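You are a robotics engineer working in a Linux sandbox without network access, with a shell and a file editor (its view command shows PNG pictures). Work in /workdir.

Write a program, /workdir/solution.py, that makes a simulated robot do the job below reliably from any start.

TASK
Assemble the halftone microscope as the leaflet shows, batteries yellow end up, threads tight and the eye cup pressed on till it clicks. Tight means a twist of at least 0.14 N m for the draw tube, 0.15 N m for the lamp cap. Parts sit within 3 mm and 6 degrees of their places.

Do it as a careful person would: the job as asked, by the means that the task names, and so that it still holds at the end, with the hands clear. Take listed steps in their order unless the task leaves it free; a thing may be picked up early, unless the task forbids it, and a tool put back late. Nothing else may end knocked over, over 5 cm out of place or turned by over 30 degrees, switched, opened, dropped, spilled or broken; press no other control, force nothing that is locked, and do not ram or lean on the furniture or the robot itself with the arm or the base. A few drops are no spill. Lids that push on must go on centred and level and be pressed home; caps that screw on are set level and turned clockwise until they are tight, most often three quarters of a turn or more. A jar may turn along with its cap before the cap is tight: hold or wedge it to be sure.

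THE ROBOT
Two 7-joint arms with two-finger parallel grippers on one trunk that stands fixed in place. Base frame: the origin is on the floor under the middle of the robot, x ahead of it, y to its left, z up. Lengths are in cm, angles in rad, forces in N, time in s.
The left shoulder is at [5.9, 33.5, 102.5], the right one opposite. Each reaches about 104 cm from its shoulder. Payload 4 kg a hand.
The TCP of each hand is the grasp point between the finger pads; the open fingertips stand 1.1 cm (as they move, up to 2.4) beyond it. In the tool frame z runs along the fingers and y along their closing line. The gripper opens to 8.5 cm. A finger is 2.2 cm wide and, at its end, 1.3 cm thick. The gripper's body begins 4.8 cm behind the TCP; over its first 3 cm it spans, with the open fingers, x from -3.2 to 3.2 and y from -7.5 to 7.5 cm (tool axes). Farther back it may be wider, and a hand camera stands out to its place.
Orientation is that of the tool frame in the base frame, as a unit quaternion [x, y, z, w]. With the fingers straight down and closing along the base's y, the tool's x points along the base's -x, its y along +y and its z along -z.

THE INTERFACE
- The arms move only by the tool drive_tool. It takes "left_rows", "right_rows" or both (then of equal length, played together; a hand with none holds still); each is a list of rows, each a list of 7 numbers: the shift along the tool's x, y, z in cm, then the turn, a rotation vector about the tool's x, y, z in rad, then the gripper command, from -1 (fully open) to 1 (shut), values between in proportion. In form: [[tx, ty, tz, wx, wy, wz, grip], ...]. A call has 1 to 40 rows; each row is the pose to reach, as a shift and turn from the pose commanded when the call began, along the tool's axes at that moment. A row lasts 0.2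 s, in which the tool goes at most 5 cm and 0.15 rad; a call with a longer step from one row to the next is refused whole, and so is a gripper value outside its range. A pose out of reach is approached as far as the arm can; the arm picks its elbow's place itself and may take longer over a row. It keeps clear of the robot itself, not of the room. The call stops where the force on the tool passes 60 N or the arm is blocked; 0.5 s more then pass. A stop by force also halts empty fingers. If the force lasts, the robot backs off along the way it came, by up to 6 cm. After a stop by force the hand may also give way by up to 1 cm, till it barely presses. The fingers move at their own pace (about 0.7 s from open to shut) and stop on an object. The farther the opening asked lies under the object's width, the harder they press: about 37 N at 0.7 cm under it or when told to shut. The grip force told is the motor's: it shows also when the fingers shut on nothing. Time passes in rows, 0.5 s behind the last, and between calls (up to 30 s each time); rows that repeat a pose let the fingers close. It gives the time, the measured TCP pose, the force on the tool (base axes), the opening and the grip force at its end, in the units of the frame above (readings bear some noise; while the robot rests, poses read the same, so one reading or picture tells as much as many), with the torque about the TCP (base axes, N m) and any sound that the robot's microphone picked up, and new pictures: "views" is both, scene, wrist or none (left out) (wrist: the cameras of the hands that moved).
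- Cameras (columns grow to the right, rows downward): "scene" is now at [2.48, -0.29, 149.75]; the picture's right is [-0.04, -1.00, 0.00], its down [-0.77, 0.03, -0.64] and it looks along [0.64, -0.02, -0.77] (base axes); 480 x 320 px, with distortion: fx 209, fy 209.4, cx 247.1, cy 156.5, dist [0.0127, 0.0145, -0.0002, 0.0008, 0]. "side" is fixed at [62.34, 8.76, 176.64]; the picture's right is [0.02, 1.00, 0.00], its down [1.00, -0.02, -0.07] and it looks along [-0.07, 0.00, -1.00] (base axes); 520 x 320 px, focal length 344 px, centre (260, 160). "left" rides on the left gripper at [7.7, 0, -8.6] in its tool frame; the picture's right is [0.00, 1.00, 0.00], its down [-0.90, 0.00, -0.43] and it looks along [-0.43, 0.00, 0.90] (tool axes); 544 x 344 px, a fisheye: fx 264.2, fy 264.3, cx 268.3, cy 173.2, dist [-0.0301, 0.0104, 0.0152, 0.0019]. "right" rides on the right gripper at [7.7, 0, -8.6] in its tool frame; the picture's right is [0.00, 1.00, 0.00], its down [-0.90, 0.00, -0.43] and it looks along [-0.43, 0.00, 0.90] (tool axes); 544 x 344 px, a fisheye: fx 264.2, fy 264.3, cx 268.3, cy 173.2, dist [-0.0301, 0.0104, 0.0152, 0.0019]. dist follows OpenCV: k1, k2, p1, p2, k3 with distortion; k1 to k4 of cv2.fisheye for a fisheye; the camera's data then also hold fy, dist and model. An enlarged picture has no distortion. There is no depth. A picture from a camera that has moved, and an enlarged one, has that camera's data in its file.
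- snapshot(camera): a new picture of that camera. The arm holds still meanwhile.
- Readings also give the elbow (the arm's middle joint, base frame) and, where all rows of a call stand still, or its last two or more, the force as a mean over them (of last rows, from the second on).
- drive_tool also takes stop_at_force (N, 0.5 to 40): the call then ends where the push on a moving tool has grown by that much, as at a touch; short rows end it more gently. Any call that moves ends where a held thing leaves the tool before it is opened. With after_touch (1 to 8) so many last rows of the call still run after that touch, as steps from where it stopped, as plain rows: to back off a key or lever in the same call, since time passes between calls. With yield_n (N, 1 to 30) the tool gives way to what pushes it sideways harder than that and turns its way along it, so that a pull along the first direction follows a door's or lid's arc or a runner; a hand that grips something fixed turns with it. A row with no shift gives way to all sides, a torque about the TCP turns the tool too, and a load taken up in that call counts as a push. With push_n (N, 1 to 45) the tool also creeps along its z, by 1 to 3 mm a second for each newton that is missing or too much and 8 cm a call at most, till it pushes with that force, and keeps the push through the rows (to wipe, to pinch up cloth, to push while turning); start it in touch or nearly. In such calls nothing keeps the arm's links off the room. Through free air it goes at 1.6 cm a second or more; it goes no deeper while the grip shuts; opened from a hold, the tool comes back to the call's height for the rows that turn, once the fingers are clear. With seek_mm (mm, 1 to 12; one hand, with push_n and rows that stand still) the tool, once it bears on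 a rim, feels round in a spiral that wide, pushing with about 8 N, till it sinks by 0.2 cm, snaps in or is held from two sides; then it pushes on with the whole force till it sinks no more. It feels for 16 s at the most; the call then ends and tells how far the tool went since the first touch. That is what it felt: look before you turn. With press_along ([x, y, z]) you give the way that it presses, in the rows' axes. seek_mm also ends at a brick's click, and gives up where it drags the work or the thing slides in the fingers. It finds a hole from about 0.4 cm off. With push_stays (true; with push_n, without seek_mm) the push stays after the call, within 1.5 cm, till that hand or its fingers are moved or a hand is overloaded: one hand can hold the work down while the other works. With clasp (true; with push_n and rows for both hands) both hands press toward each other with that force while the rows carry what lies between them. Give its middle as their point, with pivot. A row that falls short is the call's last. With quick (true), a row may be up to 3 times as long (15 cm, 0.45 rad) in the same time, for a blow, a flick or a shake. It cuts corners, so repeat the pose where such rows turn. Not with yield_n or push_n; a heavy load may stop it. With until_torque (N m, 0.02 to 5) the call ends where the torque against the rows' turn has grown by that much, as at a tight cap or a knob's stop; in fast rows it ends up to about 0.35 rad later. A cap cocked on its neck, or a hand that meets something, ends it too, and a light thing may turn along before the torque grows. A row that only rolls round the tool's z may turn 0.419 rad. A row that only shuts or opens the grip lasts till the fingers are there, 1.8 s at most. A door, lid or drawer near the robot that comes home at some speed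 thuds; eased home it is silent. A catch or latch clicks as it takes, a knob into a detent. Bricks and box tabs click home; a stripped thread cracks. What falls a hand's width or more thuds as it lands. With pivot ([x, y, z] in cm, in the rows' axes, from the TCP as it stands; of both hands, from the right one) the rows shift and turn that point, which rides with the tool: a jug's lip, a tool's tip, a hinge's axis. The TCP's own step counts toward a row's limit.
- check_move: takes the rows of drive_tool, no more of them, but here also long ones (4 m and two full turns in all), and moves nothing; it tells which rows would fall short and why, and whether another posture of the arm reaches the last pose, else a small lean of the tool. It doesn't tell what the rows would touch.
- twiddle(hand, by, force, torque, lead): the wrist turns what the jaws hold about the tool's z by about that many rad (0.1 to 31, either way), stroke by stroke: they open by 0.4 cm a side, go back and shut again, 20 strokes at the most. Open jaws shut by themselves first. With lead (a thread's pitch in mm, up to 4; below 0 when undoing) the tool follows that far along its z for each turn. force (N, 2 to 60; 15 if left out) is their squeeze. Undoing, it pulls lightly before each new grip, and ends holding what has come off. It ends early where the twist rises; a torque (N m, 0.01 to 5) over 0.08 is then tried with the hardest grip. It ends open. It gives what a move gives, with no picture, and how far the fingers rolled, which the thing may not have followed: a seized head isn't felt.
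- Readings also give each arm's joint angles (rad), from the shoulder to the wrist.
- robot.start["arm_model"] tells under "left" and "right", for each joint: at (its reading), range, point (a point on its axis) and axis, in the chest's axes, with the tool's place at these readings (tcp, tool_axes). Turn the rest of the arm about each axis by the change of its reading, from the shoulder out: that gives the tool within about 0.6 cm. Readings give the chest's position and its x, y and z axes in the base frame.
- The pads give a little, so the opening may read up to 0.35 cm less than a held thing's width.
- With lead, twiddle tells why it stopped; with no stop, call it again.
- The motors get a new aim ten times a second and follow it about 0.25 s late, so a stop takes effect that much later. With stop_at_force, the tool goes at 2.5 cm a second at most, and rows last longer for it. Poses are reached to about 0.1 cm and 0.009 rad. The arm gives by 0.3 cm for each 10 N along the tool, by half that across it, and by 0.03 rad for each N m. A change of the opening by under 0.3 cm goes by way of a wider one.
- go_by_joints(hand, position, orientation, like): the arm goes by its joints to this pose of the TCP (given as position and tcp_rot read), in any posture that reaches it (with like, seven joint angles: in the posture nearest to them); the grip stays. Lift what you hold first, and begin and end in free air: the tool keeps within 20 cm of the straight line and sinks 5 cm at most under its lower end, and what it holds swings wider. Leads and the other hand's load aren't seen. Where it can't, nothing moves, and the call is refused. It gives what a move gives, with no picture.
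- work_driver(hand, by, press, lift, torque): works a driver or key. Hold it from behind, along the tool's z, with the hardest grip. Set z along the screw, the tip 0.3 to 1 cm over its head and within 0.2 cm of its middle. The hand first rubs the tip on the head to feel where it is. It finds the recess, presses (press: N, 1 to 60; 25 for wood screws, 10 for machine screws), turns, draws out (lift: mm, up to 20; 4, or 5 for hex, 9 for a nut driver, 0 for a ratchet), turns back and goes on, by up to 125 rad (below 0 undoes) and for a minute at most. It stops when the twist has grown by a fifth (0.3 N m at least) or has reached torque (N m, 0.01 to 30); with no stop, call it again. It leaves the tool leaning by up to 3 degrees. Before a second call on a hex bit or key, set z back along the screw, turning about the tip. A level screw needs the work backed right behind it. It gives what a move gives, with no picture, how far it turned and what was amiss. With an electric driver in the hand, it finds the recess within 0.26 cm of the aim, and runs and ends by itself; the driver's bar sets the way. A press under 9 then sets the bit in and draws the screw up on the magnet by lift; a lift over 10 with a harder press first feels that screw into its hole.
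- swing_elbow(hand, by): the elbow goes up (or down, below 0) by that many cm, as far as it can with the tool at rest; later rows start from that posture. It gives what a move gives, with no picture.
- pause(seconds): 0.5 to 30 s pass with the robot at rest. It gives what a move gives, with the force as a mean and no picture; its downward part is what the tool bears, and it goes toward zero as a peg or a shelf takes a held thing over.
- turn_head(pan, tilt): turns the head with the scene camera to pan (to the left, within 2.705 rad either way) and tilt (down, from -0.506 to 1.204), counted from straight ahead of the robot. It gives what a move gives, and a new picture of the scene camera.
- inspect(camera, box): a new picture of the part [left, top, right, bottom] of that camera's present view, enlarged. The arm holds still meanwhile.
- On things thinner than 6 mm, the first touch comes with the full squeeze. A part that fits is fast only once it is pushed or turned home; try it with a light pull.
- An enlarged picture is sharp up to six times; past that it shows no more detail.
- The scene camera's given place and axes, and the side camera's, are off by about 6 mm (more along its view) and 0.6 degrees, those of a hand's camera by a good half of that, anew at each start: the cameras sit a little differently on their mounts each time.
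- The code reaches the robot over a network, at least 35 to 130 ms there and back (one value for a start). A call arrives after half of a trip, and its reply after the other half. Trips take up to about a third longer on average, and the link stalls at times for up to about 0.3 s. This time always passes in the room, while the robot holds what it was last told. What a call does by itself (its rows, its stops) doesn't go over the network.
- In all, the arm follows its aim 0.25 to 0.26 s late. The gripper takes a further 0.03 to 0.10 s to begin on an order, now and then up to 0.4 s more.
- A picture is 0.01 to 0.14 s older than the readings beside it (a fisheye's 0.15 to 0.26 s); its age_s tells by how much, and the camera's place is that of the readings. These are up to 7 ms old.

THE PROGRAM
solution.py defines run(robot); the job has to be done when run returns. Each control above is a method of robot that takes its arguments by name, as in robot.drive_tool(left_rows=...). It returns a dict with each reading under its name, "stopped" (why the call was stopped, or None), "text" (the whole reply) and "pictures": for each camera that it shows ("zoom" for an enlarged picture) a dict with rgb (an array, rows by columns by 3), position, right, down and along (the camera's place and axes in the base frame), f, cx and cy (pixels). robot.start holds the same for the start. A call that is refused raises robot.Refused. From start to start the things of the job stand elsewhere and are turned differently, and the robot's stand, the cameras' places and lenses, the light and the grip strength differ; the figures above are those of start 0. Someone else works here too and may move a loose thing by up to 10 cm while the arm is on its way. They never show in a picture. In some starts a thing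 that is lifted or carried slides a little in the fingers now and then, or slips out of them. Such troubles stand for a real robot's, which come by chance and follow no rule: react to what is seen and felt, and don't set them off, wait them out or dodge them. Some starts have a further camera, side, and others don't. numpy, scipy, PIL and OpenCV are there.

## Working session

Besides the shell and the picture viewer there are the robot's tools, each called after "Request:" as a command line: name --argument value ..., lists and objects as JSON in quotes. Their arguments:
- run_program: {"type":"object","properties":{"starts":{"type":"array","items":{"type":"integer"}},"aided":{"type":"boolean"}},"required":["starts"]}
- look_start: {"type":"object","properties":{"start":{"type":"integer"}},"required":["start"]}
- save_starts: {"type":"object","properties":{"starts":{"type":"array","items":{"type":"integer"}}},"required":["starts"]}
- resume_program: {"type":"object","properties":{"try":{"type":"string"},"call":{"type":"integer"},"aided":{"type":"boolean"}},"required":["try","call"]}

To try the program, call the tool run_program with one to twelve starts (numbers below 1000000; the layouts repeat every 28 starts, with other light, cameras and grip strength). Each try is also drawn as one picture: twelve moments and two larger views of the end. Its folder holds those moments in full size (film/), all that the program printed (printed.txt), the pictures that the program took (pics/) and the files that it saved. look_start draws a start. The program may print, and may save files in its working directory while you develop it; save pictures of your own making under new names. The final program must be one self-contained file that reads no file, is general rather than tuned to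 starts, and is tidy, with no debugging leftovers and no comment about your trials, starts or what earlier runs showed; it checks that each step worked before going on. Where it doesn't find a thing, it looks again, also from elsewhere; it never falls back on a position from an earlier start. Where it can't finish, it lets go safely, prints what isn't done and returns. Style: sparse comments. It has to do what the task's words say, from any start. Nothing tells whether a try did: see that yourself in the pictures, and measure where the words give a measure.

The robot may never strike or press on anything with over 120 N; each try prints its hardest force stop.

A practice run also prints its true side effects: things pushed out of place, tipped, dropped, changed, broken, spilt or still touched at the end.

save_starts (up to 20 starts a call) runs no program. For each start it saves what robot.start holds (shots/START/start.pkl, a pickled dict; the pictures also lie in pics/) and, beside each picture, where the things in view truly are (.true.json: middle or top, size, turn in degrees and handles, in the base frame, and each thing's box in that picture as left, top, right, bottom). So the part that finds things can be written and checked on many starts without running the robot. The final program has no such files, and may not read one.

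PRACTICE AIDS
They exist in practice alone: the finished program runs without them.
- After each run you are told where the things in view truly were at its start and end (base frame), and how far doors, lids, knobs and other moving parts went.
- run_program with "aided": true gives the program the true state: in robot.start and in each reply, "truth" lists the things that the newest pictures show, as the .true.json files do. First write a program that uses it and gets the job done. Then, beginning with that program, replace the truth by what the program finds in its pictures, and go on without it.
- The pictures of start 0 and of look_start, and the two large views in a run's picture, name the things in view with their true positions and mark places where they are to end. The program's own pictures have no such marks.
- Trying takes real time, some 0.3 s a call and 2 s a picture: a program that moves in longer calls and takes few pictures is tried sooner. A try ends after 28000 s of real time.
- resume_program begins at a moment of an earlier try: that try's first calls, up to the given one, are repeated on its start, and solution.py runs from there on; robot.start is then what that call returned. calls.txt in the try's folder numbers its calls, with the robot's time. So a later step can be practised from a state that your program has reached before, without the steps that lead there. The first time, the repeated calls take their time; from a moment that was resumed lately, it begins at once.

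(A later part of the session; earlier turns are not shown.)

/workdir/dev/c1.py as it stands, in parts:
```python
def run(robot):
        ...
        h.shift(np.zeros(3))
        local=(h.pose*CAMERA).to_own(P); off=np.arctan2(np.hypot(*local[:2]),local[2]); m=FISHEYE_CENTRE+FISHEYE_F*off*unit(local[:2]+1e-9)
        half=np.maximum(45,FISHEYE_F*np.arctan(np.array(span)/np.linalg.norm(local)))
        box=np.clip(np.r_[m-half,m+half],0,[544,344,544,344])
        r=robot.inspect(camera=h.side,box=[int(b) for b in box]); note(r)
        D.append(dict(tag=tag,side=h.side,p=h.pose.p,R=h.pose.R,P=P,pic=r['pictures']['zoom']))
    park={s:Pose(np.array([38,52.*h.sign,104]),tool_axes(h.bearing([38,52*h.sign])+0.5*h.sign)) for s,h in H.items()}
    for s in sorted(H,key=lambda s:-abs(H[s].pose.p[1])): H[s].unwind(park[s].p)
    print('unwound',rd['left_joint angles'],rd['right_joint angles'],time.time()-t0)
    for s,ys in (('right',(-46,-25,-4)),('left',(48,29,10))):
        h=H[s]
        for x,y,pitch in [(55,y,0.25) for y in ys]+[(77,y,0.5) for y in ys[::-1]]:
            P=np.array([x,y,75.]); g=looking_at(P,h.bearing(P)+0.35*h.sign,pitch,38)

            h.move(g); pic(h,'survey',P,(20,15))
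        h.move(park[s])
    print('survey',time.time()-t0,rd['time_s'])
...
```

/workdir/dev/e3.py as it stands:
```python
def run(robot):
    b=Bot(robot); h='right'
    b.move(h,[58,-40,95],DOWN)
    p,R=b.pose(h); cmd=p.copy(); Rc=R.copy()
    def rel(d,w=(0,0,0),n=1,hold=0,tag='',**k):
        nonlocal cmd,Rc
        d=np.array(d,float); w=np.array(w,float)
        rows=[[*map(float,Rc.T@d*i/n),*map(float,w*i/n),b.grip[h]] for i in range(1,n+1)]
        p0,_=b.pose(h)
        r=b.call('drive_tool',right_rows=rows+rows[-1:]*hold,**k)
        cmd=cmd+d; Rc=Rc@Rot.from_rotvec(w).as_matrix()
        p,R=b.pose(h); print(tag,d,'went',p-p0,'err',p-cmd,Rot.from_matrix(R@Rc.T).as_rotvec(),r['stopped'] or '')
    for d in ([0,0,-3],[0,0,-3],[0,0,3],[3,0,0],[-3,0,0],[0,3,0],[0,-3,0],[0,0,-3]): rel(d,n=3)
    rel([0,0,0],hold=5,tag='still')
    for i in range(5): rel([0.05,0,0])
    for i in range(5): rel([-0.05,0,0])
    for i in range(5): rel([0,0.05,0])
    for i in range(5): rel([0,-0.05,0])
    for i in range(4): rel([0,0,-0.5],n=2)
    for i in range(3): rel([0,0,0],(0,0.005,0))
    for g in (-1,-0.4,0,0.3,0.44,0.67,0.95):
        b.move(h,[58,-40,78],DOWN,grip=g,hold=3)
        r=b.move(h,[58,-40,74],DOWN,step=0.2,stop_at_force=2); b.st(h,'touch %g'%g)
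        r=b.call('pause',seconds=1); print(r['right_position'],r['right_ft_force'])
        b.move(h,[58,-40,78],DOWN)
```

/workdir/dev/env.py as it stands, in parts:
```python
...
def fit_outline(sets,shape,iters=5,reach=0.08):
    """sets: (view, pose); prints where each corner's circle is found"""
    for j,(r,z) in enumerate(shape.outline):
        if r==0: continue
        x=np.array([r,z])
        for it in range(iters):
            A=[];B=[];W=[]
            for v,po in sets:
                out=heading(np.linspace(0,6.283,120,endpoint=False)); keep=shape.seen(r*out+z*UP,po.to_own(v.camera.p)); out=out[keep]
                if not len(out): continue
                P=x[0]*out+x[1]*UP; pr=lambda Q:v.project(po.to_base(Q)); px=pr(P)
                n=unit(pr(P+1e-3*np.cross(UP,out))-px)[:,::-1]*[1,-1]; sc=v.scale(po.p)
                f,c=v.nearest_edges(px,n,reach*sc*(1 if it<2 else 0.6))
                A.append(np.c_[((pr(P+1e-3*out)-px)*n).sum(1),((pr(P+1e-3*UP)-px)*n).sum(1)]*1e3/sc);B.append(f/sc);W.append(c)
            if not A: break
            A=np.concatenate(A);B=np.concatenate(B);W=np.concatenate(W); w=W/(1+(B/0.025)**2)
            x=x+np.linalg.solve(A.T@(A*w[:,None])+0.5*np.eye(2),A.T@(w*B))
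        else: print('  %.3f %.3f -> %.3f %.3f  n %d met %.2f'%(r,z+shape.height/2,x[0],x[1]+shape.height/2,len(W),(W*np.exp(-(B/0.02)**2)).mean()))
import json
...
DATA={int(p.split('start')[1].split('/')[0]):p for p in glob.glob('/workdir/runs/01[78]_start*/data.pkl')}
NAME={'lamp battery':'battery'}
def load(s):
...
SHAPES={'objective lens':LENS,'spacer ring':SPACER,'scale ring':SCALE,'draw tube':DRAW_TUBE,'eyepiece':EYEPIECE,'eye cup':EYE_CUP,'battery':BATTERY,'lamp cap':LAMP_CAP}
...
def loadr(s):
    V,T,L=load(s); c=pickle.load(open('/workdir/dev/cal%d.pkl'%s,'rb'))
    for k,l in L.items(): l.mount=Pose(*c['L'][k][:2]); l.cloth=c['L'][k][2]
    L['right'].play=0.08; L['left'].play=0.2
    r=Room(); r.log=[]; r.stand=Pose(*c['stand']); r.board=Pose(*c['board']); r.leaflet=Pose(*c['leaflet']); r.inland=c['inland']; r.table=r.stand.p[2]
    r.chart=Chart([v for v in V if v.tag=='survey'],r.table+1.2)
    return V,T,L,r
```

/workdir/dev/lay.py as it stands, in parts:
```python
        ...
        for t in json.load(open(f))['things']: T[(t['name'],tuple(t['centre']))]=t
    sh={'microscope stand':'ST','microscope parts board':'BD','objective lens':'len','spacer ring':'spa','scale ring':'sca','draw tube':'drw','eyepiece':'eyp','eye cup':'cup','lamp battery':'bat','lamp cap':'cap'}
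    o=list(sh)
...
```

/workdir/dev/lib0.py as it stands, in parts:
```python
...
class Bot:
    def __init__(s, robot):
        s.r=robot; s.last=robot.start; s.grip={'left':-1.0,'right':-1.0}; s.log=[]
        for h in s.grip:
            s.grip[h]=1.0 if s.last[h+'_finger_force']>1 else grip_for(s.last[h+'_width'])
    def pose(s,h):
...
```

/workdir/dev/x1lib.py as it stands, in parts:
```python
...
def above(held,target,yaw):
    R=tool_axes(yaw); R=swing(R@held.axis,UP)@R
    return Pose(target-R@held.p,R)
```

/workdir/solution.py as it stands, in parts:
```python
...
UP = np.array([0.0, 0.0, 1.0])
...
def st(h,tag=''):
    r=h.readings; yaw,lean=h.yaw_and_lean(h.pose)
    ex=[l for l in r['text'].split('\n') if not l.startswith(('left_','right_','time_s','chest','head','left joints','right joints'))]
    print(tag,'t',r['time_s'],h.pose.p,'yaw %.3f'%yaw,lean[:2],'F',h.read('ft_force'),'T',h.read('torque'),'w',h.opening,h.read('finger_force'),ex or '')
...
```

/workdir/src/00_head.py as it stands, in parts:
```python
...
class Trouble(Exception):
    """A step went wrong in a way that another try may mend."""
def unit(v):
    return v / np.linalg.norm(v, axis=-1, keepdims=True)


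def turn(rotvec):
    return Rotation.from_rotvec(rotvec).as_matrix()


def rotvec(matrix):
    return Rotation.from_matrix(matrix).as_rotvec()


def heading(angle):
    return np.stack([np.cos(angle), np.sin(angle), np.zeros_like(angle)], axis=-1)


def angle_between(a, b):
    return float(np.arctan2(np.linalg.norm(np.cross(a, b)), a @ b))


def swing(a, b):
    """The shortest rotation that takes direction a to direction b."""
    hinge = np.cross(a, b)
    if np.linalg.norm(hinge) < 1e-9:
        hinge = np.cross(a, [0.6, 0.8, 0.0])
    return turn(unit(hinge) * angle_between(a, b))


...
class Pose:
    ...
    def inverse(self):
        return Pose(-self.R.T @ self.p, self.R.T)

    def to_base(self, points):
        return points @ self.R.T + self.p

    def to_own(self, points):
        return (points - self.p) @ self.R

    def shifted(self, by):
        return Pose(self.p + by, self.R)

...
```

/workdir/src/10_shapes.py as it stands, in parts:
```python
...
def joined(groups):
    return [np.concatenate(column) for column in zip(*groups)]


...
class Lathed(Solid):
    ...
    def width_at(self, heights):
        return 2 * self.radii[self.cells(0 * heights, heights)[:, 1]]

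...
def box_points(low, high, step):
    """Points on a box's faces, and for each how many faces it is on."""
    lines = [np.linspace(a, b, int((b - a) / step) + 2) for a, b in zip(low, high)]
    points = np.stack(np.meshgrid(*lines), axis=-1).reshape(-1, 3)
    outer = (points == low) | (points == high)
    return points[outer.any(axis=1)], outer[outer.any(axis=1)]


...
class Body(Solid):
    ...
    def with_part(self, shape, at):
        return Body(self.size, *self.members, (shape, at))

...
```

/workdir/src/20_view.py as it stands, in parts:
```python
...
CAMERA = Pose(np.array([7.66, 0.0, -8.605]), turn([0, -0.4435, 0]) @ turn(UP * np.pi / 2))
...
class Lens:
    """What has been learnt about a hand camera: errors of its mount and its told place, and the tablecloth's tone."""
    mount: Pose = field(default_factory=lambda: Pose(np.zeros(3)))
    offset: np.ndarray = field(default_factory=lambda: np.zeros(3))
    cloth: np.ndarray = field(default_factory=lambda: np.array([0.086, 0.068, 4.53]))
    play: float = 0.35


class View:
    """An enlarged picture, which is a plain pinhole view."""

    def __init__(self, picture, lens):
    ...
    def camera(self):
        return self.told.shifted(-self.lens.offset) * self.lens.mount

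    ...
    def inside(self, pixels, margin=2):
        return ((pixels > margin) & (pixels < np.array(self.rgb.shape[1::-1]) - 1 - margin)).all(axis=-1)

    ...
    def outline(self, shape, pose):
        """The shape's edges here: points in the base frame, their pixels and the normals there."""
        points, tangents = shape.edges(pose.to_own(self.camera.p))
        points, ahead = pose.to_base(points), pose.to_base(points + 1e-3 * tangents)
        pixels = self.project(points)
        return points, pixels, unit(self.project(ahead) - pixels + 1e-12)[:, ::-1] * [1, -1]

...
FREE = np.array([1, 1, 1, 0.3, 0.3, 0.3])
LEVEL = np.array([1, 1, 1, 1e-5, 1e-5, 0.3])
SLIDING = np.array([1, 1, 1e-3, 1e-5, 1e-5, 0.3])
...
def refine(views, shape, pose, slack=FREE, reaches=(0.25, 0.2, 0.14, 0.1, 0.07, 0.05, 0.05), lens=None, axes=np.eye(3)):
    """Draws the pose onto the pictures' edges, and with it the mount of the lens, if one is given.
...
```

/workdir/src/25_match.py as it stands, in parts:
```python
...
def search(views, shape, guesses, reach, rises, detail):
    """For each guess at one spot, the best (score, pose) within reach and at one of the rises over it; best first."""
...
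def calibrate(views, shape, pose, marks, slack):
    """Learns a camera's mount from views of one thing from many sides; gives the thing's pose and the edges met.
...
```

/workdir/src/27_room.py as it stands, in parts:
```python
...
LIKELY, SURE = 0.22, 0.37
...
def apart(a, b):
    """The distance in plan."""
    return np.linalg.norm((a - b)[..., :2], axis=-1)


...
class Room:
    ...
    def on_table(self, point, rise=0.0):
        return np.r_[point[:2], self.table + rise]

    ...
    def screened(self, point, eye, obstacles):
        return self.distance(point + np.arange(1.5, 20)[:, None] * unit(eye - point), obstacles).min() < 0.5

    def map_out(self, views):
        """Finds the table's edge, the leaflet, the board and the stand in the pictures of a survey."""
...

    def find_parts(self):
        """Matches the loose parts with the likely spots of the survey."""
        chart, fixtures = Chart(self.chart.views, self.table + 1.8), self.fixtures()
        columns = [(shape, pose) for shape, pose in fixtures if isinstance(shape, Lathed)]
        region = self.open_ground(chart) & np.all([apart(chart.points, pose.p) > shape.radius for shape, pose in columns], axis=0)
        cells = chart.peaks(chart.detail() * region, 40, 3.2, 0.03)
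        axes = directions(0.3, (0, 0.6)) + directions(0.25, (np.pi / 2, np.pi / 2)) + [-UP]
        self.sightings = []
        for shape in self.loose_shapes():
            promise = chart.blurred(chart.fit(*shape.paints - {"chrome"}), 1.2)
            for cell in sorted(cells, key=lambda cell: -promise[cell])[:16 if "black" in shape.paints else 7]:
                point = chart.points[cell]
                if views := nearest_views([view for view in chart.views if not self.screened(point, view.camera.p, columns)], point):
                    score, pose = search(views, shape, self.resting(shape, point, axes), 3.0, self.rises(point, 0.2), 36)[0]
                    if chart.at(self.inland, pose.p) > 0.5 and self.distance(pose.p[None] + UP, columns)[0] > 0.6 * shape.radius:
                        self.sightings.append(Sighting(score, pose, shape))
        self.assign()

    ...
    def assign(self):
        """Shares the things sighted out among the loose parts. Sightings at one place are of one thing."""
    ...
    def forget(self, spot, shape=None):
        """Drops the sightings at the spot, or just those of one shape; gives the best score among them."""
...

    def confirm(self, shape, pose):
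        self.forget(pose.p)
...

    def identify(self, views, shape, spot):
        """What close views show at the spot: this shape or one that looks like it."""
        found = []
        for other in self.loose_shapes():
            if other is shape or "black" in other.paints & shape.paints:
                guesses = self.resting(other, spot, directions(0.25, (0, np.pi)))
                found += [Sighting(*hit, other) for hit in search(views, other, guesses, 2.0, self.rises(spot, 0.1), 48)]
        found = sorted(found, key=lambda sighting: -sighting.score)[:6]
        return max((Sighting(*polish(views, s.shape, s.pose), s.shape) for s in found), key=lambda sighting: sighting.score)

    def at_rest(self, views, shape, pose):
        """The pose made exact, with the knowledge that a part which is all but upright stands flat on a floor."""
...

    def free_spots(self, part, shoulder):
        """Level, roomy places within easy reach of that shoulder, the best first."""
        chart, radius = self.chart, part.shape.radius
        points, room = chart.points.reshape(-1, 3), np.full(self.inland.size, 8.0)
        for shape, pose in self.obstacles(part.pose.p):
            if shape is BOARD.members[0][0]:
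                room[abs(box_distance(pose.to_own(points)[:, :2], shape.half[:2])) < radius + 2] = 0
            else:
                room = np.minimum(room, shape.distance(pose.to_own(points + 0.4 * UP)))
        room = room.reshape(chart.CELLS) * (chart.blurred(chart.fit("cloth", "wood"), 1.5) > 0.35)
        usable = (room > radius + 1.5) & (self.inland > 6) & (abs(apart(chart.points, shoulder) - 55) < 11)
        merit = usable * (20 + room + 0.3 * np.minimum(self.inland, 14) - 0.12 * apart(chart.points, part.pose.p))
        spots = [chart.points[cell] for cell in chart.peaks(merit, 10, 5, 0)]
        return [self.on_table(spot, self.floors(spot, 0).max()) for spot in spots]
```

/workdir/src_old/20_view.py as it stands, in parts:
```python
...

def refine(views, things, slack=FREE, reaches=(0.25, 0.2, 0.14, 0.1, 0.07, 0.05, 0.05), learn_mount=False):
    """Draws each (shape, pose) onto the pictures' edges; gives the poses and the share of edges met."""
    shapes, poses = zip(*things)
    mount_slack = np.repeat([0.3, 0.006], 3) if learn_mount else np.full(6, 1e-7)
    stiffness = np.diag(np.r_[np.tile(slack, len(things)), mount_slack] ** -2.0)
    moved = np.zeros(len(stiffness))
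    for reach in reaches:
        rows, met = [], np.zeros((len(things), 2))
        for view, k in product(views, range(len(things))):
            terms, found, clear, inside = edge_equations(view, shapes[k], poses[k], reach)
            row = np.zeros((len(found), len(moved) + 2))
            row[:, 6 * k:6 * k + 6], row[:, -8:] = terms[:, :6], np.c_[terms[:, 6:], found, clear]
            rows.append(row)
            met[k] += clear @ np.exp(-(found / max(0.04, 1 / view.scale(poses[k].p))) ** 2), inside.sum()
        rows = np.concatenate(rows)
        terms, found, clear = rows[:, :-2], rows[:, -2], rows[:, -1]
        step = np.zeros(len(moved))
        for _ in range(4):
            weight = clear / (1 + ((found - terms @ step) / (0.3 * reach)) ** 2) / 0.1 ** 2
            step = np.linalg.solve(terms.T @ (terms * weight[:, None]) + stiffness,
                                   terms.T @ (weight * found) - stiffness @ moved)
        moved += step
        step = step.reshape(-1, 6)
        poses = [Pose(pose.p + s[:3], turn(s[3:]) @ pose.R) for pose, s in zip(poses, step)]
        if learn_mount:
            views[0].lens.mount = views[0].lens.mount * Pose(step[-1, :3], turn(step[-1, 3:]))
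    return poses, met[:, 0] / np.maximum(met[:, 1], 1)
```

```bash
cd /workdir && cat > src/30_hand.py <<'E'
# ---------------------------------------------------------------- hands

DOWN = np.diag([-1.0, 1.0, -1.0])
FULL_OPENING = 8.5
EASY_POSTURE = [-0.3, 0.4, -0.8, 1.45, 0.3, 1.45, 2.2]
CLEAR_SIGHT = 0.2
ARM, FOREARM, WRIST = 42.08, 31.43, 30.95
FISHEYE_F, FISHEYE_CENTRE = 264.0, np.array([270.0, 172.0])


def tool_axes(yaw, lean=np.zeros(3)):
    """Fingers down and turned by yaw about the vertical, then leant by a level rotation vector."""
    return turn(lean) @ turn(yaw * UP) @ DOWN


def fingertip(opening):
    """How far the fingertips stand beyond the TCP."""
    return -3.27 + np.sqrt(5.7 ** 2 - (opening / 2 - 0.6) ** 2)


@dataclass
class Hold:
    """A grip on a part: the part's pose in the tool frame and its width between the pads."""
    part: Part
    pose: Pose
    width: float
    cost: float = 0.0


class Hand:
    def __init__(self, robot, side, readings):
        self.robot, self.side, self.readings = robot, side, readings
        self.sign = 1 if side == "left" else -1
        self.lens, self.offsets, self.hold = Lens(), [], None
        self.grip = 1 - 2 * min(self.opening / FULL_OPENING, 1)
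        self.shoulder = np.add(robot.start["arm_model"][side]["point"][1], readings["chest position"])
        place = self.shoulder + [32, 18.5 * self.sign, 1.5]
        self.rest = Pose(place, tool_axes(self.yaw(place, 0.5)))

    def read(self, name):
        return self.readings[f"{self.side}_{name}"]

    @property
    def pose(self):
        return Pose(np.array(self.read("position"), float), Rotation.from_quat(self.read("tcp_rot")).as_matrix())

    @property
    def opening(self):
        return self.read("width")

    def grips(self, width):
        return width - 0.45 < self.opening < width + 0.2

    def call(self, control, **arguments):
        reply = getattr(self.robot, control)(**arguments)
        self.readings.update({key: value for key, value in reply.items() if key != "pictures"})
        return reply

    def yaw(self, point, twist=0.0):
        """The yaw of the tool at that point when the wrist has been turned by twist from pointing away."""
        return float(np.arctan2(point[1] - self.shoulder[1], point[0] - self.shoulder[0])) + self.sign * twist

    def twist_and_lean(self, pose):
        lean = swing(-UP, pose.axis)
        level = lean.T @ pose.R @ DOWN
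        twist = self.sign * (np.arctan2(level[1, 0], level[0, 0]) - self.yaw(pose.p))
        return (twist + 0.2) % (2 * np.pi) - 0.2, rotvec(lean)

    def reaches(self, pose, spare=1.5):
        """Whether the arm, with its elbow up, can take this pose."""
        line = pose.p - WRIST * pose.axis - self.shoulder
        span = np.linalg.norm(line)
        if not 28 < span < ARM + FOREARM - spare:
            return False
        bend = np.arccos((span ** 2 + FOREARM ** 2 - ARM ** 2) / (2 * span * FOREARM))
        forearm = turn(bend * unit(np.cross(UP, line))) @ line
        return angle_between(forearm, pose.axis) < 2.03 - 0.05 * spare and abs(self.twist_and_lean(pose)[0] - 3) < 3 - 0.2 * spare

    def unwind(self):
        """Goes by the joints to the place of rest, in the posture that the work is planned for."""
        self.call("go_by_joints", hand=self.side, position=self.rest.p.tolist(), like=EASY_POSTURE,
                  orientation=Rotation.from_matrix(self.rest.R).as_quat().tolist())

    def between(self, start, goal, stride, pace):
        (twist0, lean0), (twist1, lean1) = self.twist_and_lean(start), self.twist_and_lean(goal)
        yaw0, yaw1 = self.yaw(start.p, twist0), self.yaw(goal.p, twist1)
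        rotation = abs(yaw1 - yaw0) + np.linalg.norm(lean1 - lean0)
        count = int(max(np.linalg.norm(goal.p - start.p) / stride, rotation / pace)) + 1
        return [Pose(start.p + s * (goal.p - start.p), tool_axes(yaw0 + s * (yaw1 - yaw0), lean0 + s * (lean1 - lean0)))
                for s in np.arange(1, count + 1) / count]

    def trace(self, goals, stride, pace):
        poses = [self.pose]
        for goal in goals:
            poses += self.between(poses[-1], goal, stride, pace)
        return poses[1:]

    def rows(self, poses):
        back = self.pose.inverse()
        return [[*map(float, step.p), *map(float, rotvec(step.R)), self.grip] for step in (back * p for p in poses)]

    def drive(self, rows, **options):
        return self.call("drive_tool", **{f"{self.side}_rows": rows}, **options)

    def stay(self, count=1, **options):
        return self.drive([[0, 0, 0, 0, 0, 0, self.grip]] * count, **options)

    def move(self, *goals, stride=3.0):
        """Goes through the poses in free air."""
        poses = self.trace(goals, stride, 0.13)
        while poses:
            count = next((k for k, pose in enumerate(poses[:40]) if np.linalg.norm(rotvec(self.pose.R.T @ pose.R)) > 2.8), 40)
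            reply = self.drive(self.rows(poses[:count]))
            last, poses = poses[:count][-1], poses[count:]
            if reply["stopped"] or np.linalg.norm(self.pose.p - last.p) > 1.5:
                raise Trouble(f"the {self.side} hand did not get where it was sent: {reply['stopped']}")

    def shift(self, by, stride=1.0, **options):
        """A straight move; tells why it was stopped, if it was."""
        count = int(np.linalg.norm(by) / stride) + 1
        step = self.pose.R.T @ by / count
        return self.drive([[*map(float, k * step), 0, 0, 0, self.grip] for k in range(1, count + 1)], **options)["stopped"]

    def settle(self, goal, tolerance=0.04):
        """Works off the arm's small level error. The arm only answers to a step of some size, so each one has a hop."""
        for _ in range(6):
            if apart(goal.p, self.pose.p) < tolerance and np.linalg.norm(rotvec(self.pose.R.T @ goal.R)) < 0.008:
                return
            self.drive(self.rows([goal.shifted(0.3 * UP), goal]))

    def set_opening(self, opening):
        self.grip = float(1 - 2 * np.clip(opening / FULL_OPENING, 0, 1))
        self.stay()

    def picture(self, point, span):
        """An enlarged view that takes in that span on each side of the point."""
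        self.stay()
        local = (self.pose * CAMERA).to_own(point)
        off_axis = np.arctan2(np.hypot(*local[:2]), local[2])
        middle = FISHEYE_CENTRE + FISHEYE_F * off_axis * unit(local[:2] + 1e-9)
        half = np.maximum(45.0, FISHEYE_F * np.arctan(np.array(span) / np.linalg.norm(local)))
        box = np.clip(np.r_[middle - half, middle + half], 0, [544, 344, 544, 344])
        reply = self.robot.inspect(camera=self.side, box=[int(b) for b in box])
        view = View(reply["pictures"]["zoom"], self.lens)
        self.offsets.append((view.told * CAMERA.inverse()).p - self.pose.p)
        self.lens.offset = np.mean(self.offsets, axis=0)
        return view


def looking_at(point, yaw, pitch, distance):
    """The tool pose whose camera sees the point clear of the fingers, at that pitch from straight down."""
    axes = tool_axes(yaw, (pitch - CLEAR_SIGHT) * heading(yaw - np.pi / 2))
    sight = np.array([-np.sin(CLEAR_SIGHT), 0, np.cos(CLEAR_SIGHT)])
    return Pose(point - axes @ (distance * sight + CAMERA.p), axes)


E
cat > src/40_plan.py <<'E'
# ---------------------------------------------------------------- planning

HOVER, SPARE, PAD = 7.0, 1.2, 1.1


@cache
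def hand_points(opening):
    """Points on the hand in the tool frame, and the margin that each needs."""
    tip, pad = fingertip(opening), opening / 2
    boxes = [((-PAD, pad, tip - 3.8), (PAD, pad + 1.3, tip), 0.6, 0.0),
             ((-1.9, pad, tip - 6.5), (1.9, pad + 3.4, tip - 3.8), 1.2, 0.1),
             ((-1.4, 4, -10), (1.4, 7.6, -2.5), 1.5, 0.3),
             ((-3.2, 0, -12), (3.2, 4.5, -4.8), 2, 0.6),
             ((3, 0, -14), (10.5, 4.5, -7.3), 2, 0.6),
             ((-4.7, 0, -36), (4.7, 4.7, -12), 4, 1.0)]
    faces = [(box_points(low, high, step)[0] * [1, side, 1], margin) for (low, high, step, margin), side in product(boxes, (1, -1))]
    return joined((points, np.full(len(points), margin)) for points, margin in faces)


def clearance(room, obstacles, tool, opening, hold=None):
    """The least gap between the hand, with what it holds, and the obstacles."""
    points, margins = hand_points(round(min(opening, FULL_OPENING), 1))
    gap = (room.distance(tool.to_base(points), obstacles) - margins).min()
    if hold:
        gap = min(gap, room.distance((tool * hold.pose).to_base(hold.part.shape.rims[0][::5]), obstacles).min())
    return gap


def route(room, hand, goal):
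    """Poses that take the hand to the goal through free air, as low as can be."""
    obstacles, start, options = room.obstacles(), hand.pose, []

    def gap(pose):
        return clearance(room, obstacles, pose, hand.opening, hand.hold)

    wanted = min(2.5, gap(start), gap(goal)) - 0.1
    for rise, back in sorted(product((0, 3, 7, 12, 18), (0, 4, 9, 16)), key=sum):
        level = min(start.p[2], goal.p[2]) + rise
        way = [pose.shifted(max(level - pose.p[2], 0) * UP - back * heading(hand.yaw(pose.p))) for pose in (start, goal)]
        poses = hand.trace([*way, goal], 2.0, 0.2)
        if all(hand.reaches(pose, 0.3) for pose in poses[1:]):
            options.append((min(map(gap, poses)), [*way, goal] if rise or back else [goal]))
            if options[-1][0] > wanted:
                break
    least, way = max(options, key=lambda option: option[0], default=(-np.inf, None))
    if least < min(wanted, 0.3):
        raise Trouble(f"the {hand.side} hand has no free way")
    return way


def viewpoints(room, hand, point, wishes, screens):
    """For each wished (twist, pitch, distance), a tool pose much like it that is free and adds a new view."""
    changes = sorted(product(np.arange(-1.8, 1.9, 0.3), (0, -0.15, 0.15, -0.3, 0.3, 0.45), (0, 3, 7, 12)),
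                     key=lambda change: np.abs(change) @ [1, 2.5, 0.08])
    poses, sights, obstacles = [], [], room.obstacles()
    for wish in wishes:
        for twist, pitch, distance in np.add(wish, changes):
            pose = looking_at(point, hand.yaw(point, twist), pitch, distance)
            eye = (pose * CAMERA).p
            if (pose.p[2] > room.table + 11 and hand.reaches(pose, 2.0)
                    and all(angle_between(eye - point, sight) > 0.3 for sight in sights)
                    and not room.screened(point, eye, screens)
                    and clearance(room, obstacles, pose, hand.opening, hand.hold) > 2.5):
                poses.append(pose)
                sights.append(eye - point)
                break
    return sorted(poses, key=lambda pose: hand.twist_and_lean(pose)[0])


def make_hold(part, end=1, slant=0.0, share=1.0, bite=PAD):
    """The grip at one end of a part with the fingers slanted from its axis.

    One corner of the pads reaches that share of the usual way down the part, the other passes its axis by bite."""
    shape, depth, side = part.shape, share * part.hold, -1 if slant < 0 else 1
    if depth > min(shape.height - 0.3, 3.5):
        return None
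    down = np.arange(0, depth + 0.15, 0.05)
    widths = shape.width_at(end * (shape.height / 2 - down))
    width, tip = widths.max(), fingertip(widths.max()) * UP
    out, beyond = np.array([np.sin(slant), 0, -np.cos(slant)]), side * np.array([np.cos(slant), 0, np.sin(slant)])
    face = (out @ (tip - [side * PAD, 0, 0]) + depth) * out + (beyond @ (tip + [side * PAD, 0, 0]) - bite) * beyond
    line = face - down[:, None] * out
    contact = 0.05 * np.sum((abs(line[:, 0]) < PAD - 0.1) & (line[:, 2] < tip[2] - 0.1) & (widths > width - 0.1))
    if contact < 0.4:
        return None
    cost = 2 * abs(slant) + 0.3 * abs(np.log(share)) + 0.3 * abs(bite - PAD) + 1.5 * max(0.9 - contact, 0)
    return Hold(part, Pose(face - shape.height / 2 * out, turn([0, np.pi * (end > 0) - slant, 0])), width, cost)


def all_holds(part):
    slants = (0, 0.15, 0.3, 0.45, 0.6, 0.8, 1.0, 1.3, np.pi / 2)
    holds = [make_hold(part, *options) for options in product(
        (1, -1), {side * slant for side in (1, -1) for slant in slants}, (1, 0.75, 1.35, 2), (PAD, 1.5, 1.9, 0.8, 0.5))]
    return sorted(filter(None, holds), key=lambda hold: hold.cost)


def tool_for(room, hand, hold, place, hover=HOVER):
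    """The (cost, tool pose) of the best turn of the hand round a part at that place, or None."""
    obstacles, options = room.obstacles(place.p), []
    toward = np.arctan2(place.axis[1], place.axis[0]) if abs(place.axis[2]) < 0.999 else hand.yaw(place.p)
    for spin in toward + np.arange(0, 2 * np.pi, np.pi / 12):
        tool = Pose(place.p, turn(toward * UP) @ turn([0, angle_between(UP, place.axis), 0])
                    @ turn((spin - toward) * UP)) * hold.pose.inverse()
        way = [tool.shifted(-back * tool.axis) for back in (0, 2, 4, hover)]
        if tool.axis[2] < -0.5 and hand.reaches(way[0]) and hand.reaches(way[-1]):
            gap = clearance(room, obstacles, tool, hold.width)
            if gap > 0.12:
                gap = min(gap, *(clearance(room, obstacles, pose, hold.width + SPARE) for pose in way))
                wide = clearance(room, obstacles, way[0].shifted(UP), hold.width + SPARE)
                cost = 3 * max(0.6 - gap, 0) + 0.3 * max(2 - wide, 0) + 0.02 * abs(hand.twist_and_lean(tool)[0] - 0.7)
                options += [(cost, tool)] * int(gap > 0.12)
    return min(options, key=lambda option: option[0], default=None)


def landing(room, hand, hold, spots, axes):
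    """The (cost, tool pose) with which the held part can be set down, with its axis one of these ways, or None."""
    for spot, axis in product(spots, axes):
        if found := tool_for(room, hand, hold, Pose(spot + hold.part.shape.depth(axis) * UP, swing(UP, axis))):
            return found
    return None


def resting_axes(hand):
    """Upright is best; else lying with the top toward that hand's shoulder, from where it can be stood up."""
    return [UP], [-heading(np.radians(-20.0 * hand.sign))]


def plan_transfer(room, hands, builder, part):
    """The hand, grip and tool pose with which to bring a part to where the builder can take it from above."""
    spots = room.free_spots(part, builder.shoulder)
    for axes in resting_axes(builder):
        best = np.inf, None
        for hold, hand in product(all_holds(part), hands):
            if hold.cost >= best[0]:
                break
            if (pick := tool_for(room, hand, hold, part.pose)) and hold.cost + pick[0] < best[0]:
                if (drop := landing(room, hand, hold, spots, axes)) and hold.cost + pick[0] + drop[0] < best[0]:
                    best = hold.cost + pick[0] + drop[0], (hand, hold, pick[1])
        if best[1]:
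            return best[1]
    raise Trouble(f"no grip on the {part.name} is free")


E
cat > src/50_job.py <<'E'
# ---------------------------------------------------------------- the job

ALL_ROUND = (0.4, 0.8, 24), (0.4, 0.25, 17), (1.8, 0.5, 22), (3.1, 0.4, 24), (1.0, 0.3, 30), (4.6, 0.5, 20)
TWO_SIDES = (0.4, 0.55, 25), (1.5, 0.55, 25)
FROM_ABOVE = (0.4, 0.2, 20), (2.6, 0.2, 20)
ASLANT = (0.4, 0.75, 22), (1.8, 0.65, 22)


class Job:
    def __init__(self, robot):
        readings = dict(robot.start)
        self.hands = [Hand(robot, side, readings) for side in ("left", "right")]
        self.room, self.builder, self.surveys = Room(), None, 0

    def travel(self, hand, goal):
        for other in self.hands:
            if other is not hand:
                self.park(other)
        hand.move(*route(self.room, hand, goal))

    def park(self, hand):
        if np.linalg.norm(hand.pose.p - hand.rest.p) > 2:
            hand.move(*route(self.room, hand, hand.rest))

    def look(self, hand, point, span, wishes, screens=()):
        views = []
        for pose in viewpoints(self.room, hand, point, wishes, screens):
            self.travel(hand, pose)
            views.append(hand.picture(point, span))
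        if len(views) < 2:
            raise Trouble(f"the {hand.side} hand cannot get a good look")
        return views

    # Finding things

    def survey(self):
        """Pictures the whole table, from other places each time, and finds everything on it."""
        room, views = self.room, []
        jitter = np.random.default_rng(self.surveys).uniform(-4, 4, 2) * (self.surveys > 0)
        self.surveys += 1
        for hand in self.hands:
            hand.set_opening(FULL_OPENING)
            across = hand.shoulder[1] + hand.sign * np.array([13, -2, -17, -32])
            for x, y, pitch in [(57, y, 0.3) for y in across] + [(75, y, 0.5) for y in across[::-1]]:
                point = room.on_table(np.array([x, y]) + jitter, 1)
                for pose in viewpoints(room, hand, point, [(0.4, pitch, 41)], ()):
                    self.travel(hand, pose)
                    views.append(hand.picture(point, (24, 17)))
        room.map_out(views)
        if not room.stand:
            raise Trouble("the stand is not in view")
        self.builder = min(self.hands, key=lambda hand: apart(hand.shoulder, room.stand.p))
        self.measure_stand()
        if room.board:
            lens = next((hand.lens for hand in self.hands if not hand.lens.known), None)
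            room.board, _ = refine([view for view in views if apart(view.camera.p, room.board.p) < 45], BOARD,
                                   Pose(room.on_table(room.board.p), room.board.R), SLIDING,
                                   (0.8, 0.6, 0.45, 0.3, 0.2, 0.15), lens)
        room.find_parts()

    def measure_stand(self):
        """Finds the stand's exact pose; the first time, also the builder's camera mount and the table's height."""
        room, lens = self.room, self.builder.lens
        middle = room.stand.to_base(np.array([(BARREL_X + LAMP_X) / 2, 0, 8.5]))
        if lens.known:
            views = self.look(self.builder, middle, 7, ALL_ROUND[::2])
            guesses = [Pose(room.stand.p, turn(yaw * UP) @ room.stand.R) for yaw in np.arange(-0.12, 0.13, 0.03)]
            _, pose = search(views, room.stand_shape, guesses, 2.0, [0.0], 160)[0]
            pose, met = refine(views, room.stand_shape, pose, SLIDING)
        else:
            views = self.look(self.builder, middle, 6.5, ALL_ROUND)
            pose, met = calibrate(views, room.stand_shape, room.stand, STAND.members[1:], LEVEL)
        if met < 0.35:
            room.stand = None
            raise Trouble("the stand is not where it was")
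        room.stand, room.table, lens.play = pose, pose.p[2], 0.08

    def locate(self, part):
        """Finds the part's exact pose, and gives the close views of it."""
        room = self.room
        for _ in range(4):
            if not part.pose:
                break
            spot = part.pose.p
            hand = min(self.hands, key=lambda hand: max(apart(spot, hand.shoulder), 69) + 0.1 * (hand is not self.builder))
            self.learn_mount(hand)
            views = self.look(hand, spot, 5, TWO_SIDES, room.obstacles(spot))
            seen = room.identify(views, part.shape, spot)
            was_sure = room.forget(spot, part.shape) > SURE + 0.1
            if seen.score > SURE:
                pose = room.at_rest(views, seen.shape, seen.pose)
                room.confirm(seen.shape, pose)
                if seen.shape is part.shape:
                    part.pose = pose
                    return views
            elif was_sure:
                break
            room.assign()
        room.stand = None
        raise Trouble(f"the {part.name} is not found")

    def learn_mount(self, hand):
        """Calibrates the helper's camera on a part that is within its easy reach."""
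        room = self.room
        if hand.lens.known:
            return
        part = min((part for part in room.loose if part.pose),
                   key=lambda part: apart(part.pose.p, hand.shoulder) + 8 * ("black" in part.shape.paints))
        views = self.look(hand, part.pose.p, 5, ALL_ROUND, room.obstacles(part.pose.p))
        seen = room.identify(views[::2], part.shape, part.pose.p)
        pose, _ = calibrate(views, seen.shape, seen.pose, [(seen.shape, np.zeros(3))], FREE)
        pose = room.at_rest(views, seen.shape, pose)
        pose, met = refine(views, seen.shape, pose, SLIDING if abs(pose.axis[2]) > 0.999 else FREE, lens=hand.lens)
        if met < 0.4:
            hand.lens.mount, room.stand = Pose(np.zeros(3)), None
            raise Trouble(f"the {part.name} is not where it was")
        hand.lens.play = 0.1

    # Handling

    def take(self, hand, hold, tool, views):
        room, part = self.room, hold.part
        self.learn_mount(hand)
        hand.set_opening(hold.width + SPARE)
        self.travel(hand, tool.shifted(-HOVER * tool.axis))
        view = hand.picture(part.pose.p, 4)
        score, pose = search([view], part.shape, [part.pose], 1.5, [0.0], 60)[0]
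        if score < 0.25 or apart(pose.p, part.pose.p) > 0.4:
            raise Trouble(f"the {part.name} has been moved")
        pose = room.at_rest(views + [view], part.shape, part.pose)
        tilt = swing(part.pose.axis, pose.axis)
        tool = Pose(pose.p + tilt @ (tool.p - part.pose.p), tilt @ tool.R)
        hand.move(tool.shifted((1 - HOVER) * tool.axis))
        hand.shift(tool.p - hand.pose.p, 0.5, stop_at_force=5)
        if np.linalg.norm(tool.p - hand.pose.p) > 0.45:
            raise Trouble(f"the fingers met something on the way to the {part.name}")
        hand.set_opening(0)
        if not hand.grips(hold.width):
            hand.set_opening(hold.width + SPARE)
            raise Trouble(f"the fingers missed the {part.name}")
        held = hand.pose.inverse() * pose
        hand.hold = Hold(part, Pose(held.p * [1, 0, 1], swing(UP, held.axis * [1, 0, 1])), hold.width)
        room.forget(pose.p)
        part.pose = None
        hand.move(tool.shifted(-HOVER * tool.axis), stride=1.5)

    def check_hold(self, hand):
        """Looks at how the part sits in the fingers; tells whether it has shifted."""
        hold = hand.hold
        if not hand.grips(hold.width):
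            raise Trouble(f"the {hold.part.name} has left the fingers")
        view = hand.picture((hand.pose * hold.pose).p, 3.5)
        tool, shape = view.tool, hold.part.shape
        pose, met = refine([view], shape, tool * hold.pose, np.array([1, 1e-3, 1, 1e-3, 0.3, 1e-3]), axes=tool.R)
        seen = tool.inverse() * pose
        self.debug_hold(hand, view, seen, met)

    def release(self, hand):
        hand.set_opening(hand.opening + SPARE)
        hand.hold = None
        hand.move(hand.pose.shifted(-HOVER * hand.pose.axis), stride=1.5)

    def put_down(self, hand):
        """Sets the held part down within the builder's reach."""
        room, hold, part = self.room, hand.hold, hand.hold.part
        spots = room.free_spots(part.shape, (hand.pose * hold.pose).p, self.builder.shoulder)
        found = next(filter(None, (landing(room, hand, hold, spots, axes) for axes in resting_axes(self.builder))), None)
        if not found:
            raise Trouble(f"there is no place for the {part.name}")
        tool = found[1]
        self.travel(hand, tool.shifted(-(HOVER - 1) * tool.axis))
        self.check_hold(hand)
        hand.move(tool.shifted(1.2 * UP), stride=1.0)
        hand.shift(-2.0 * UP, 0.2, stop_at_force=3)
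        if not hand.grips(hold.width):
            raise Trouble(f"the {part.name} has left the fingers")
        part.pose = hand.pose * hand.hold.pose
        room.confirm(part.shape, part.pose)
        self.release(hand)

    def fetch(self, part):
        """Gets the part into the builder's fingers, gripped straight from above."""
        for _ in range(4):
            views = self.locate(part)
            hold = make_hold(part)
            if pick := tool_for(self.room, self.builder, hold, part.pose):
                return self.take(self.builder, hold, pick[1], views)
            hand, hold, tool = plan_transfer(self.room, self.hands, self.builder, part)
            self.take(hand, hold, tool, views)
            self.put_down(hand)
        raise Trouble(f"the {part.name} does not come to stand within reach")

    # Assembling

    def on_column(self, part, height):
        return self.room.stand.to_base(np.array([part.column, 0, height]))

    def over_mouth(self, part, gap, twist):
        """The builder's pose that has its part upright and that far over the mouth."""
        held, middle = self.builder.hold.pose, self.on_column(part, part.mouth + gap + part.shape.height / 2)
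        axes = tool_axes(self.builder.yaw(middle, twist))
        axes = swing(axes @ held.axis, UP) @ axes
        return Pose(middle - axes @ held.p, axes)

    def insert(self, part):
        """Sets the held part into or onto its mouth, and lets go of it there."""
        room, hand = self.room, self.builder
        found = tool_for(room, hand, hand.hold, Pose(self.on_column(part, part.mouth + part.shape.height / 2)), 4)
        if not found:
            raise Trouble("the stand is out of reach")
        twist = hand.twist_and_lean(found[1])[0]
        self.travel(hand, self.over_mouth(part, 4, twist))
        view = hand.picture(room.stand.to_base(np.array([(BARREL_X + LAMP_X) / 2, 0, 8.0])), 7)
        pose, met = refine([view], room.stand_shape, room.stand, SLIDING)
        self.debug_stand(view, pose, met)
        self.check_hold(hand)
        goal = self.over_mouth(part, 0.5, twist)
        hand.move(goal, stride=1.0)
        hand.settle(goal)
        depth = min(part.mouth - part.seat + part.shape.height / 2, part.shape.height - part.hold)
        stopped = hand.shift(-(0.5 + depth + 0.3) * UP, 0.15, stop_at_force=3)
        self.debug_sunk(part, 'touch')
        reply = hand.stay(4, push_n=12 if part.joint == "click" else 3)
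        self.debug_sunk(part, 'pushed')
        if part.joint == "thread":
            self.screw(part)
        self.release(hand)

    def screw(self, part):
        hand, width = self.builder, self.builder.hold.width
        axis = self.on_column(part, 0)
        for stroke in range(9):
            hand.set_opening(width + SPARE)
            goal = Pose(np.r_[axis[:2], hand.pose.p[2]], tool_axes(hand.yaw(axis, 3 + 2.55 * hand.sign)))
            hand.move(goal)
            hand.settle(goal)
            hand.set_opening(0)
            for _ in range(3):
                if hand.drive([[0, 0, 0, 0, 0, 0.2 * k, 1] for k in range(1, 9)], push_n=5, until_torque=0.16)["stopped"]:
                    return self.tighten(part)
        raise Trouble(f"the {part.name} does not get tight")

    def tighten(self, part):
        hand = self.builder
        self.debug_torque('stop')
        for _ in range(6):
            hand.drive([[0, 0, 0, 0, 0, 0.015 * k, 1] for k in range(1, 3)])
            self.debug_torque('more')

    def check_seat(self, part):
        room, shape = self.room, part.shape
        top = part.seat + shape.height / 2
        views = self.look(self.builder, self.on_column(part, max(part.seat, part.mouth - 1)), 5,
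                          FROM_ABOVE if top < part.mouth else ASLANT)
        self.debug_seat(part, views)

    def install(self, part):
        room = self.room
        if not room.stand:
            self.survey()
        self.fetch(part)
        self.insert(part)
        self.check_seat(part)
        room.loose.remove(part)
        room.stand_shape = room.stand_shape.with_part(part.shape, part.home)

    def recover(self):
        """Gets the hands empty and into free air."""
        for hand in self.hands:
            if hand.hold and not hand.grips(hand.hold.width):
                hand.hold = None
            if clearance(self.room, self.room.obstacles(), hand.pose, hand.opening, hand.hold) < 2.5:
                hand.shift(-5 * hand.pose.axis, stop_at_force=10)
            if hand.hold:
                self.put_down(hand)

    def run(self):
        for hand in sorted(self.hands, key=lambda hand: -abs(hand.pose.p[1])):
            hand.unwind()
        for part in list(self.room.loose):
            for _ in range(6):
                try:
                    self.recover()
                    self.install(part)
                    break
                except Trouble as trouble:
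                    print(f"{part.name}: {trouble}")
            else:
                print("Not done:", ", ".join(part.name for part in self.room.loose))
                break
        for hand in self.hands:
            self.park(hand)


def run(robot):
    Job(robot).run()
E
python - <<'E'
def sub(f,a,b,n=1):
    s=open(f).read(); assert s.count(a)>=1,(f,a); open(f,'w').write(s.replace(a,b) if n==0 else s.replace(a,b,n))
sub('src/20_view.py','''    play: float = 0.35
''','''    play: float = 0.35

    @property
    def known(self):
        return self.play < 0.15
''')
f='src/27_room.py'
sub(f,'''    def free_spots(self, part, shoulder):
        """Level, roomy places within easy reach of that shoulder, the best first."""
        chart, radius = self.chart, part.shape.radius
''','''    def free_spots(self, radius, origin, shoulder):
        """Level, roomy places within easy reach of that shoulder for a part that comes from the origin, the best first."""
        chart = self.chart
''')
sub(f,'self.obstacles(part.pose.p):\n            if shape is','self.obstacles(origin):\n            if shape is')
sub(f,'apart(chart.points, part.pose.p))','apart(chart.points, origin))')
sub('src/40_plan.py','room.free_spots(part, builder.shoulder)','room.free_spots(part.shape.radius, part.pose.p, builder.shoulder)')
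sub('src/50_job.py','room.free_spots(part.shape, ','room.free_spots(part.shape.radius, ')
E
cat > dev/dbg.py <<'E'


import pickle, time
np.set_printoptions(precision=2, suppress=True, linewidth=200)
DBG = dict(T={}, t0=time.time(), shots=[], job=None, views=[])
def extra(r):
    return [l for l in r['text'].split('\n') if l and not l.startswith(('left_','right_','time_s','chest','head','left joints','right joints'))]
def now(): return '%4.0f' % DBG['job'].hands[0].readings['time_s']
def log(*a): print(now(), *a)
def note(r):
    new = {}
    for t in r.get('truth') or []: new.setdefault(t['name'].replace('lamp battery', 'battery'), []).append(t)
    DBG['T'].update(new); DBG['last'] = new
def tname(part): return 'battery' if 'battery' in part.name else part.name
def true_near(name, p, last=True):
    ts = (DBG['last'] if last else DBG['T']).get(name, [])
    return min(ts, key=lambda t: np.linalg.norm(np.array(t['centre']) - p)) if ts else None
def terr(name, pose, dz=0):
    t = true_near(name, pose.p)
    return 'no truth' if not t else 'err %s tilt %d/%.0f' % (pose.p + dz * UP - t['centre'], t['tilt'], np.degrees(angle_between(pose.axis, UP)))
def keep(tag, views, things):
    for v in views:
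        im = (255 * (v.rgb / 255.) ** 0.7).astype(np.uint8)
        for sh, po in things:
            _, px, _ = v.outline(sh, po)
            q = np.rint(px[v.inside(px)]).astype(int); im[q[:, 1], q[:, 0]] = (0, 255, 0)
        DBG['shots'].append(tag); cv2.imwrite('fit_%03d_%s.jpg' % (len(DBG['shots']), tag.replace(' ', '_')), im[..., ::-1])
def dump(tag, views, **more):
    DBG['views'].append(dict(tag=tag, truth=DBG['last'], views=[dict(jpg=cv2.imencode('.png', v.rgb)[1], told=(v.told.p, v.told.R), f=v.f, centre=v.centre,
        mount=(v.lens.mount.p, v.lens.mount.R), offset=v.lens.offset, cloth=v.lens.cloth, play=v.lens.play, side='left' if v.lens is DBG['job'].hands[0].lens else 'right') for v in views], **more))
def wrap(cls, name):
    def deco(f):
        old = getattr(cls, name)
        setattr(cls, name, lambda self, *a, **k: f(old, self, *a, **k))
    return deco
@wrap(Hand, 'call')
def _(old, self, control, **a):
    r = old(self, control, **a)
    ex = [e for e in extra(r) if 'changed by as much' not in e]
    if ex: log('   !', self.side, control, [e[:200] for e in ex], r.get(self.side + '_joint angles') if 'reach' in r['text'] else '')
    return r
class Spy:
    def __init__(self, robot): self._r = robot
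    def __getattr__(self, n): return getattr(self._r, n)
    def inspect(self, **a):
        r = self._r.inspect(**a); note(r); return r
@wrap(Room, 'map_out')
def _(old, self, views):
    old(self, views); dump('survey', views)
    log('map', len(views), 'stand', self.stand and self.stand.p, 'board', self.board and self.board.p, 'leaflet', self.leaflet and self.leaflet.p)
@wrap(Room, 'find_parts')
def _(old, self):
    old(self)
    sc = lambda p: [s.score for s in self.sightings if s.pose is p.pose][0]
    log('parts', ' '.join('%s(%.0f,%.0f %.2f)' % (p.name[:5], *p.pose.p[:2], sc(p)) if p.pose else p.name + ' MISSING' for p in self.loose))
@wrap(Room, 'identify')
def _(old, self, views, shape, spot):
    s = old(self, views, shape, spot)
    if s.score < 0.45 or s.shape is not shape: log('identify', spot, '%.2f' % s.score, s.shape is shape); keep('identify', views, [(s.shape, s.pose)])
    return s
@wrap(Job, 'measure_stand')
def _(old, self):
    old(self); log('stand', self.room.stand.p, terr('microscope stand', self.room.stand, 5.8), self.builder.lens.mount.p)
@wrap(Job, 'learn_mount')
def _(old, self, hand):
    k = hand.lens.known; old(self, hand)
    if not k: log('mount', hand.side, hand.lens.mount.p, rotvec(hand.lens.mount.R) * 1000)
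@wrap(Job, 'locate')
def _(old, self, part):
    v = old(self, part); log(part.name, 'at', part.pose.p, terr(tname(part), part.pose)); return v
@wrap(Job, 'take')
def _(old, self, hand, hold, tool, views):
    old(self, hand, hold, tool, views); h = hand.hold
    log('  took', hand.side, 'slant %.2f' % angle_between(hold.pose.axis, -UP), 'plan', hold.pose.p, 'held', h.pose.p, h.pose.axis, 'w %.2f/%.2f' % (hand.opening, h.width), hand.read('finger_force'))
def _hold(self, hand, view, seen, met):
    h = hand.hold
    log('  hold', seen.p - h.pose.p, seen.axis - h.pose.axis, 'met %.2f' % met, 'prior', terr(tname(h.part), hand.pose * h.pose))
    dump('hold', [view], part=h.part.name, held=(h.pose.p, h.pose.R), tcp=(hand.pose.p, hand.pose.R), width=hand.opening)
Job.debug_hold = _hold
def _stand(self, view, pose, met):
    log('  stand check', pose.p - self.room.stand.p, 'met %.2f' % met, terr('microscope stand', self.room.stand, 5.8))
    dump('stand', [view], stand=(self.room.stand.p, self.room.stand.R), n=9 - len(self.room.loose))
Job.debug_stand = _stand
def _sunk(self, part, tag):
    h = self.builder
    log('  ', tag, (h.pose * h.hold.pose).p - part.shape.height / 2 * UP - self.on_column(part, part.mouth), 'F', h.read('ft_force'))
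Job.debug_sunk = _sunk
def _torque(self, tag):
    h = self.builder; T = []
    for k in range(4): h.stay(); T.append(h.read('torque')[2])
    log('  ', tag, 'twist %.3f' % h.twist_and_lean(h.pose)[0], 'z %.2f' % h.pose.p[2], np.array(T))
Job.debug_torque = _torque
def _seat(self, part, views):
    log('  seat', terr(tname(part), Pose(self.on_column(part, part.seat))))
    dump('seat', views, part=part.name, stand=(self.room.stand.p, self.room.stand.R), n=9 - len(self.room.loose))
Job.debug_seat = _seat
def run(robot):
    job = DBG['job'] = Job(Spy(robot)); note(robot.start)
    try: job.run()
    finally:
        pickle.dump(DBG['views'], open('views.pkl', 'wb')); print('real %.0f s cpu %.0f' % (time.time() - DBG['t0'], time.process_time()))
E
cat > dev/b1.py <<'E'
exec(open('/workdir/dev/env.py').read())
class R:
    start=pickle.load(open('/workdir/shots/0/start.pkl','rb'))
import multiprocessing as mp
F=pickle.load(open('/workdir/dev/fits2.pkl','rb'))
def one(s):
    V,T,L,r=loadr(s); out=[]
    H=[Hand(R,k,dict(R.start)) for k in ('left','right')]; b=H[1]
    th=list(F[s]['things'])
    for p in r.loose:
        t=[t for t in th if SHAPES[t['name']] is p.shape]
        if not t: continue
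        t=t[0]; th=[u for u in th if u is not t]; ax=t['R'][:,2]
        if p.shape in RINGS and ax[2]<0: ax=-ax
        p.pose=Pose(t['p'],swing(UP,ax if ax[2]<0.99 else UP))
    for p in list(r.loose):
        if not p.pose: out.append('%d %s none'%(s,p.name)); continue
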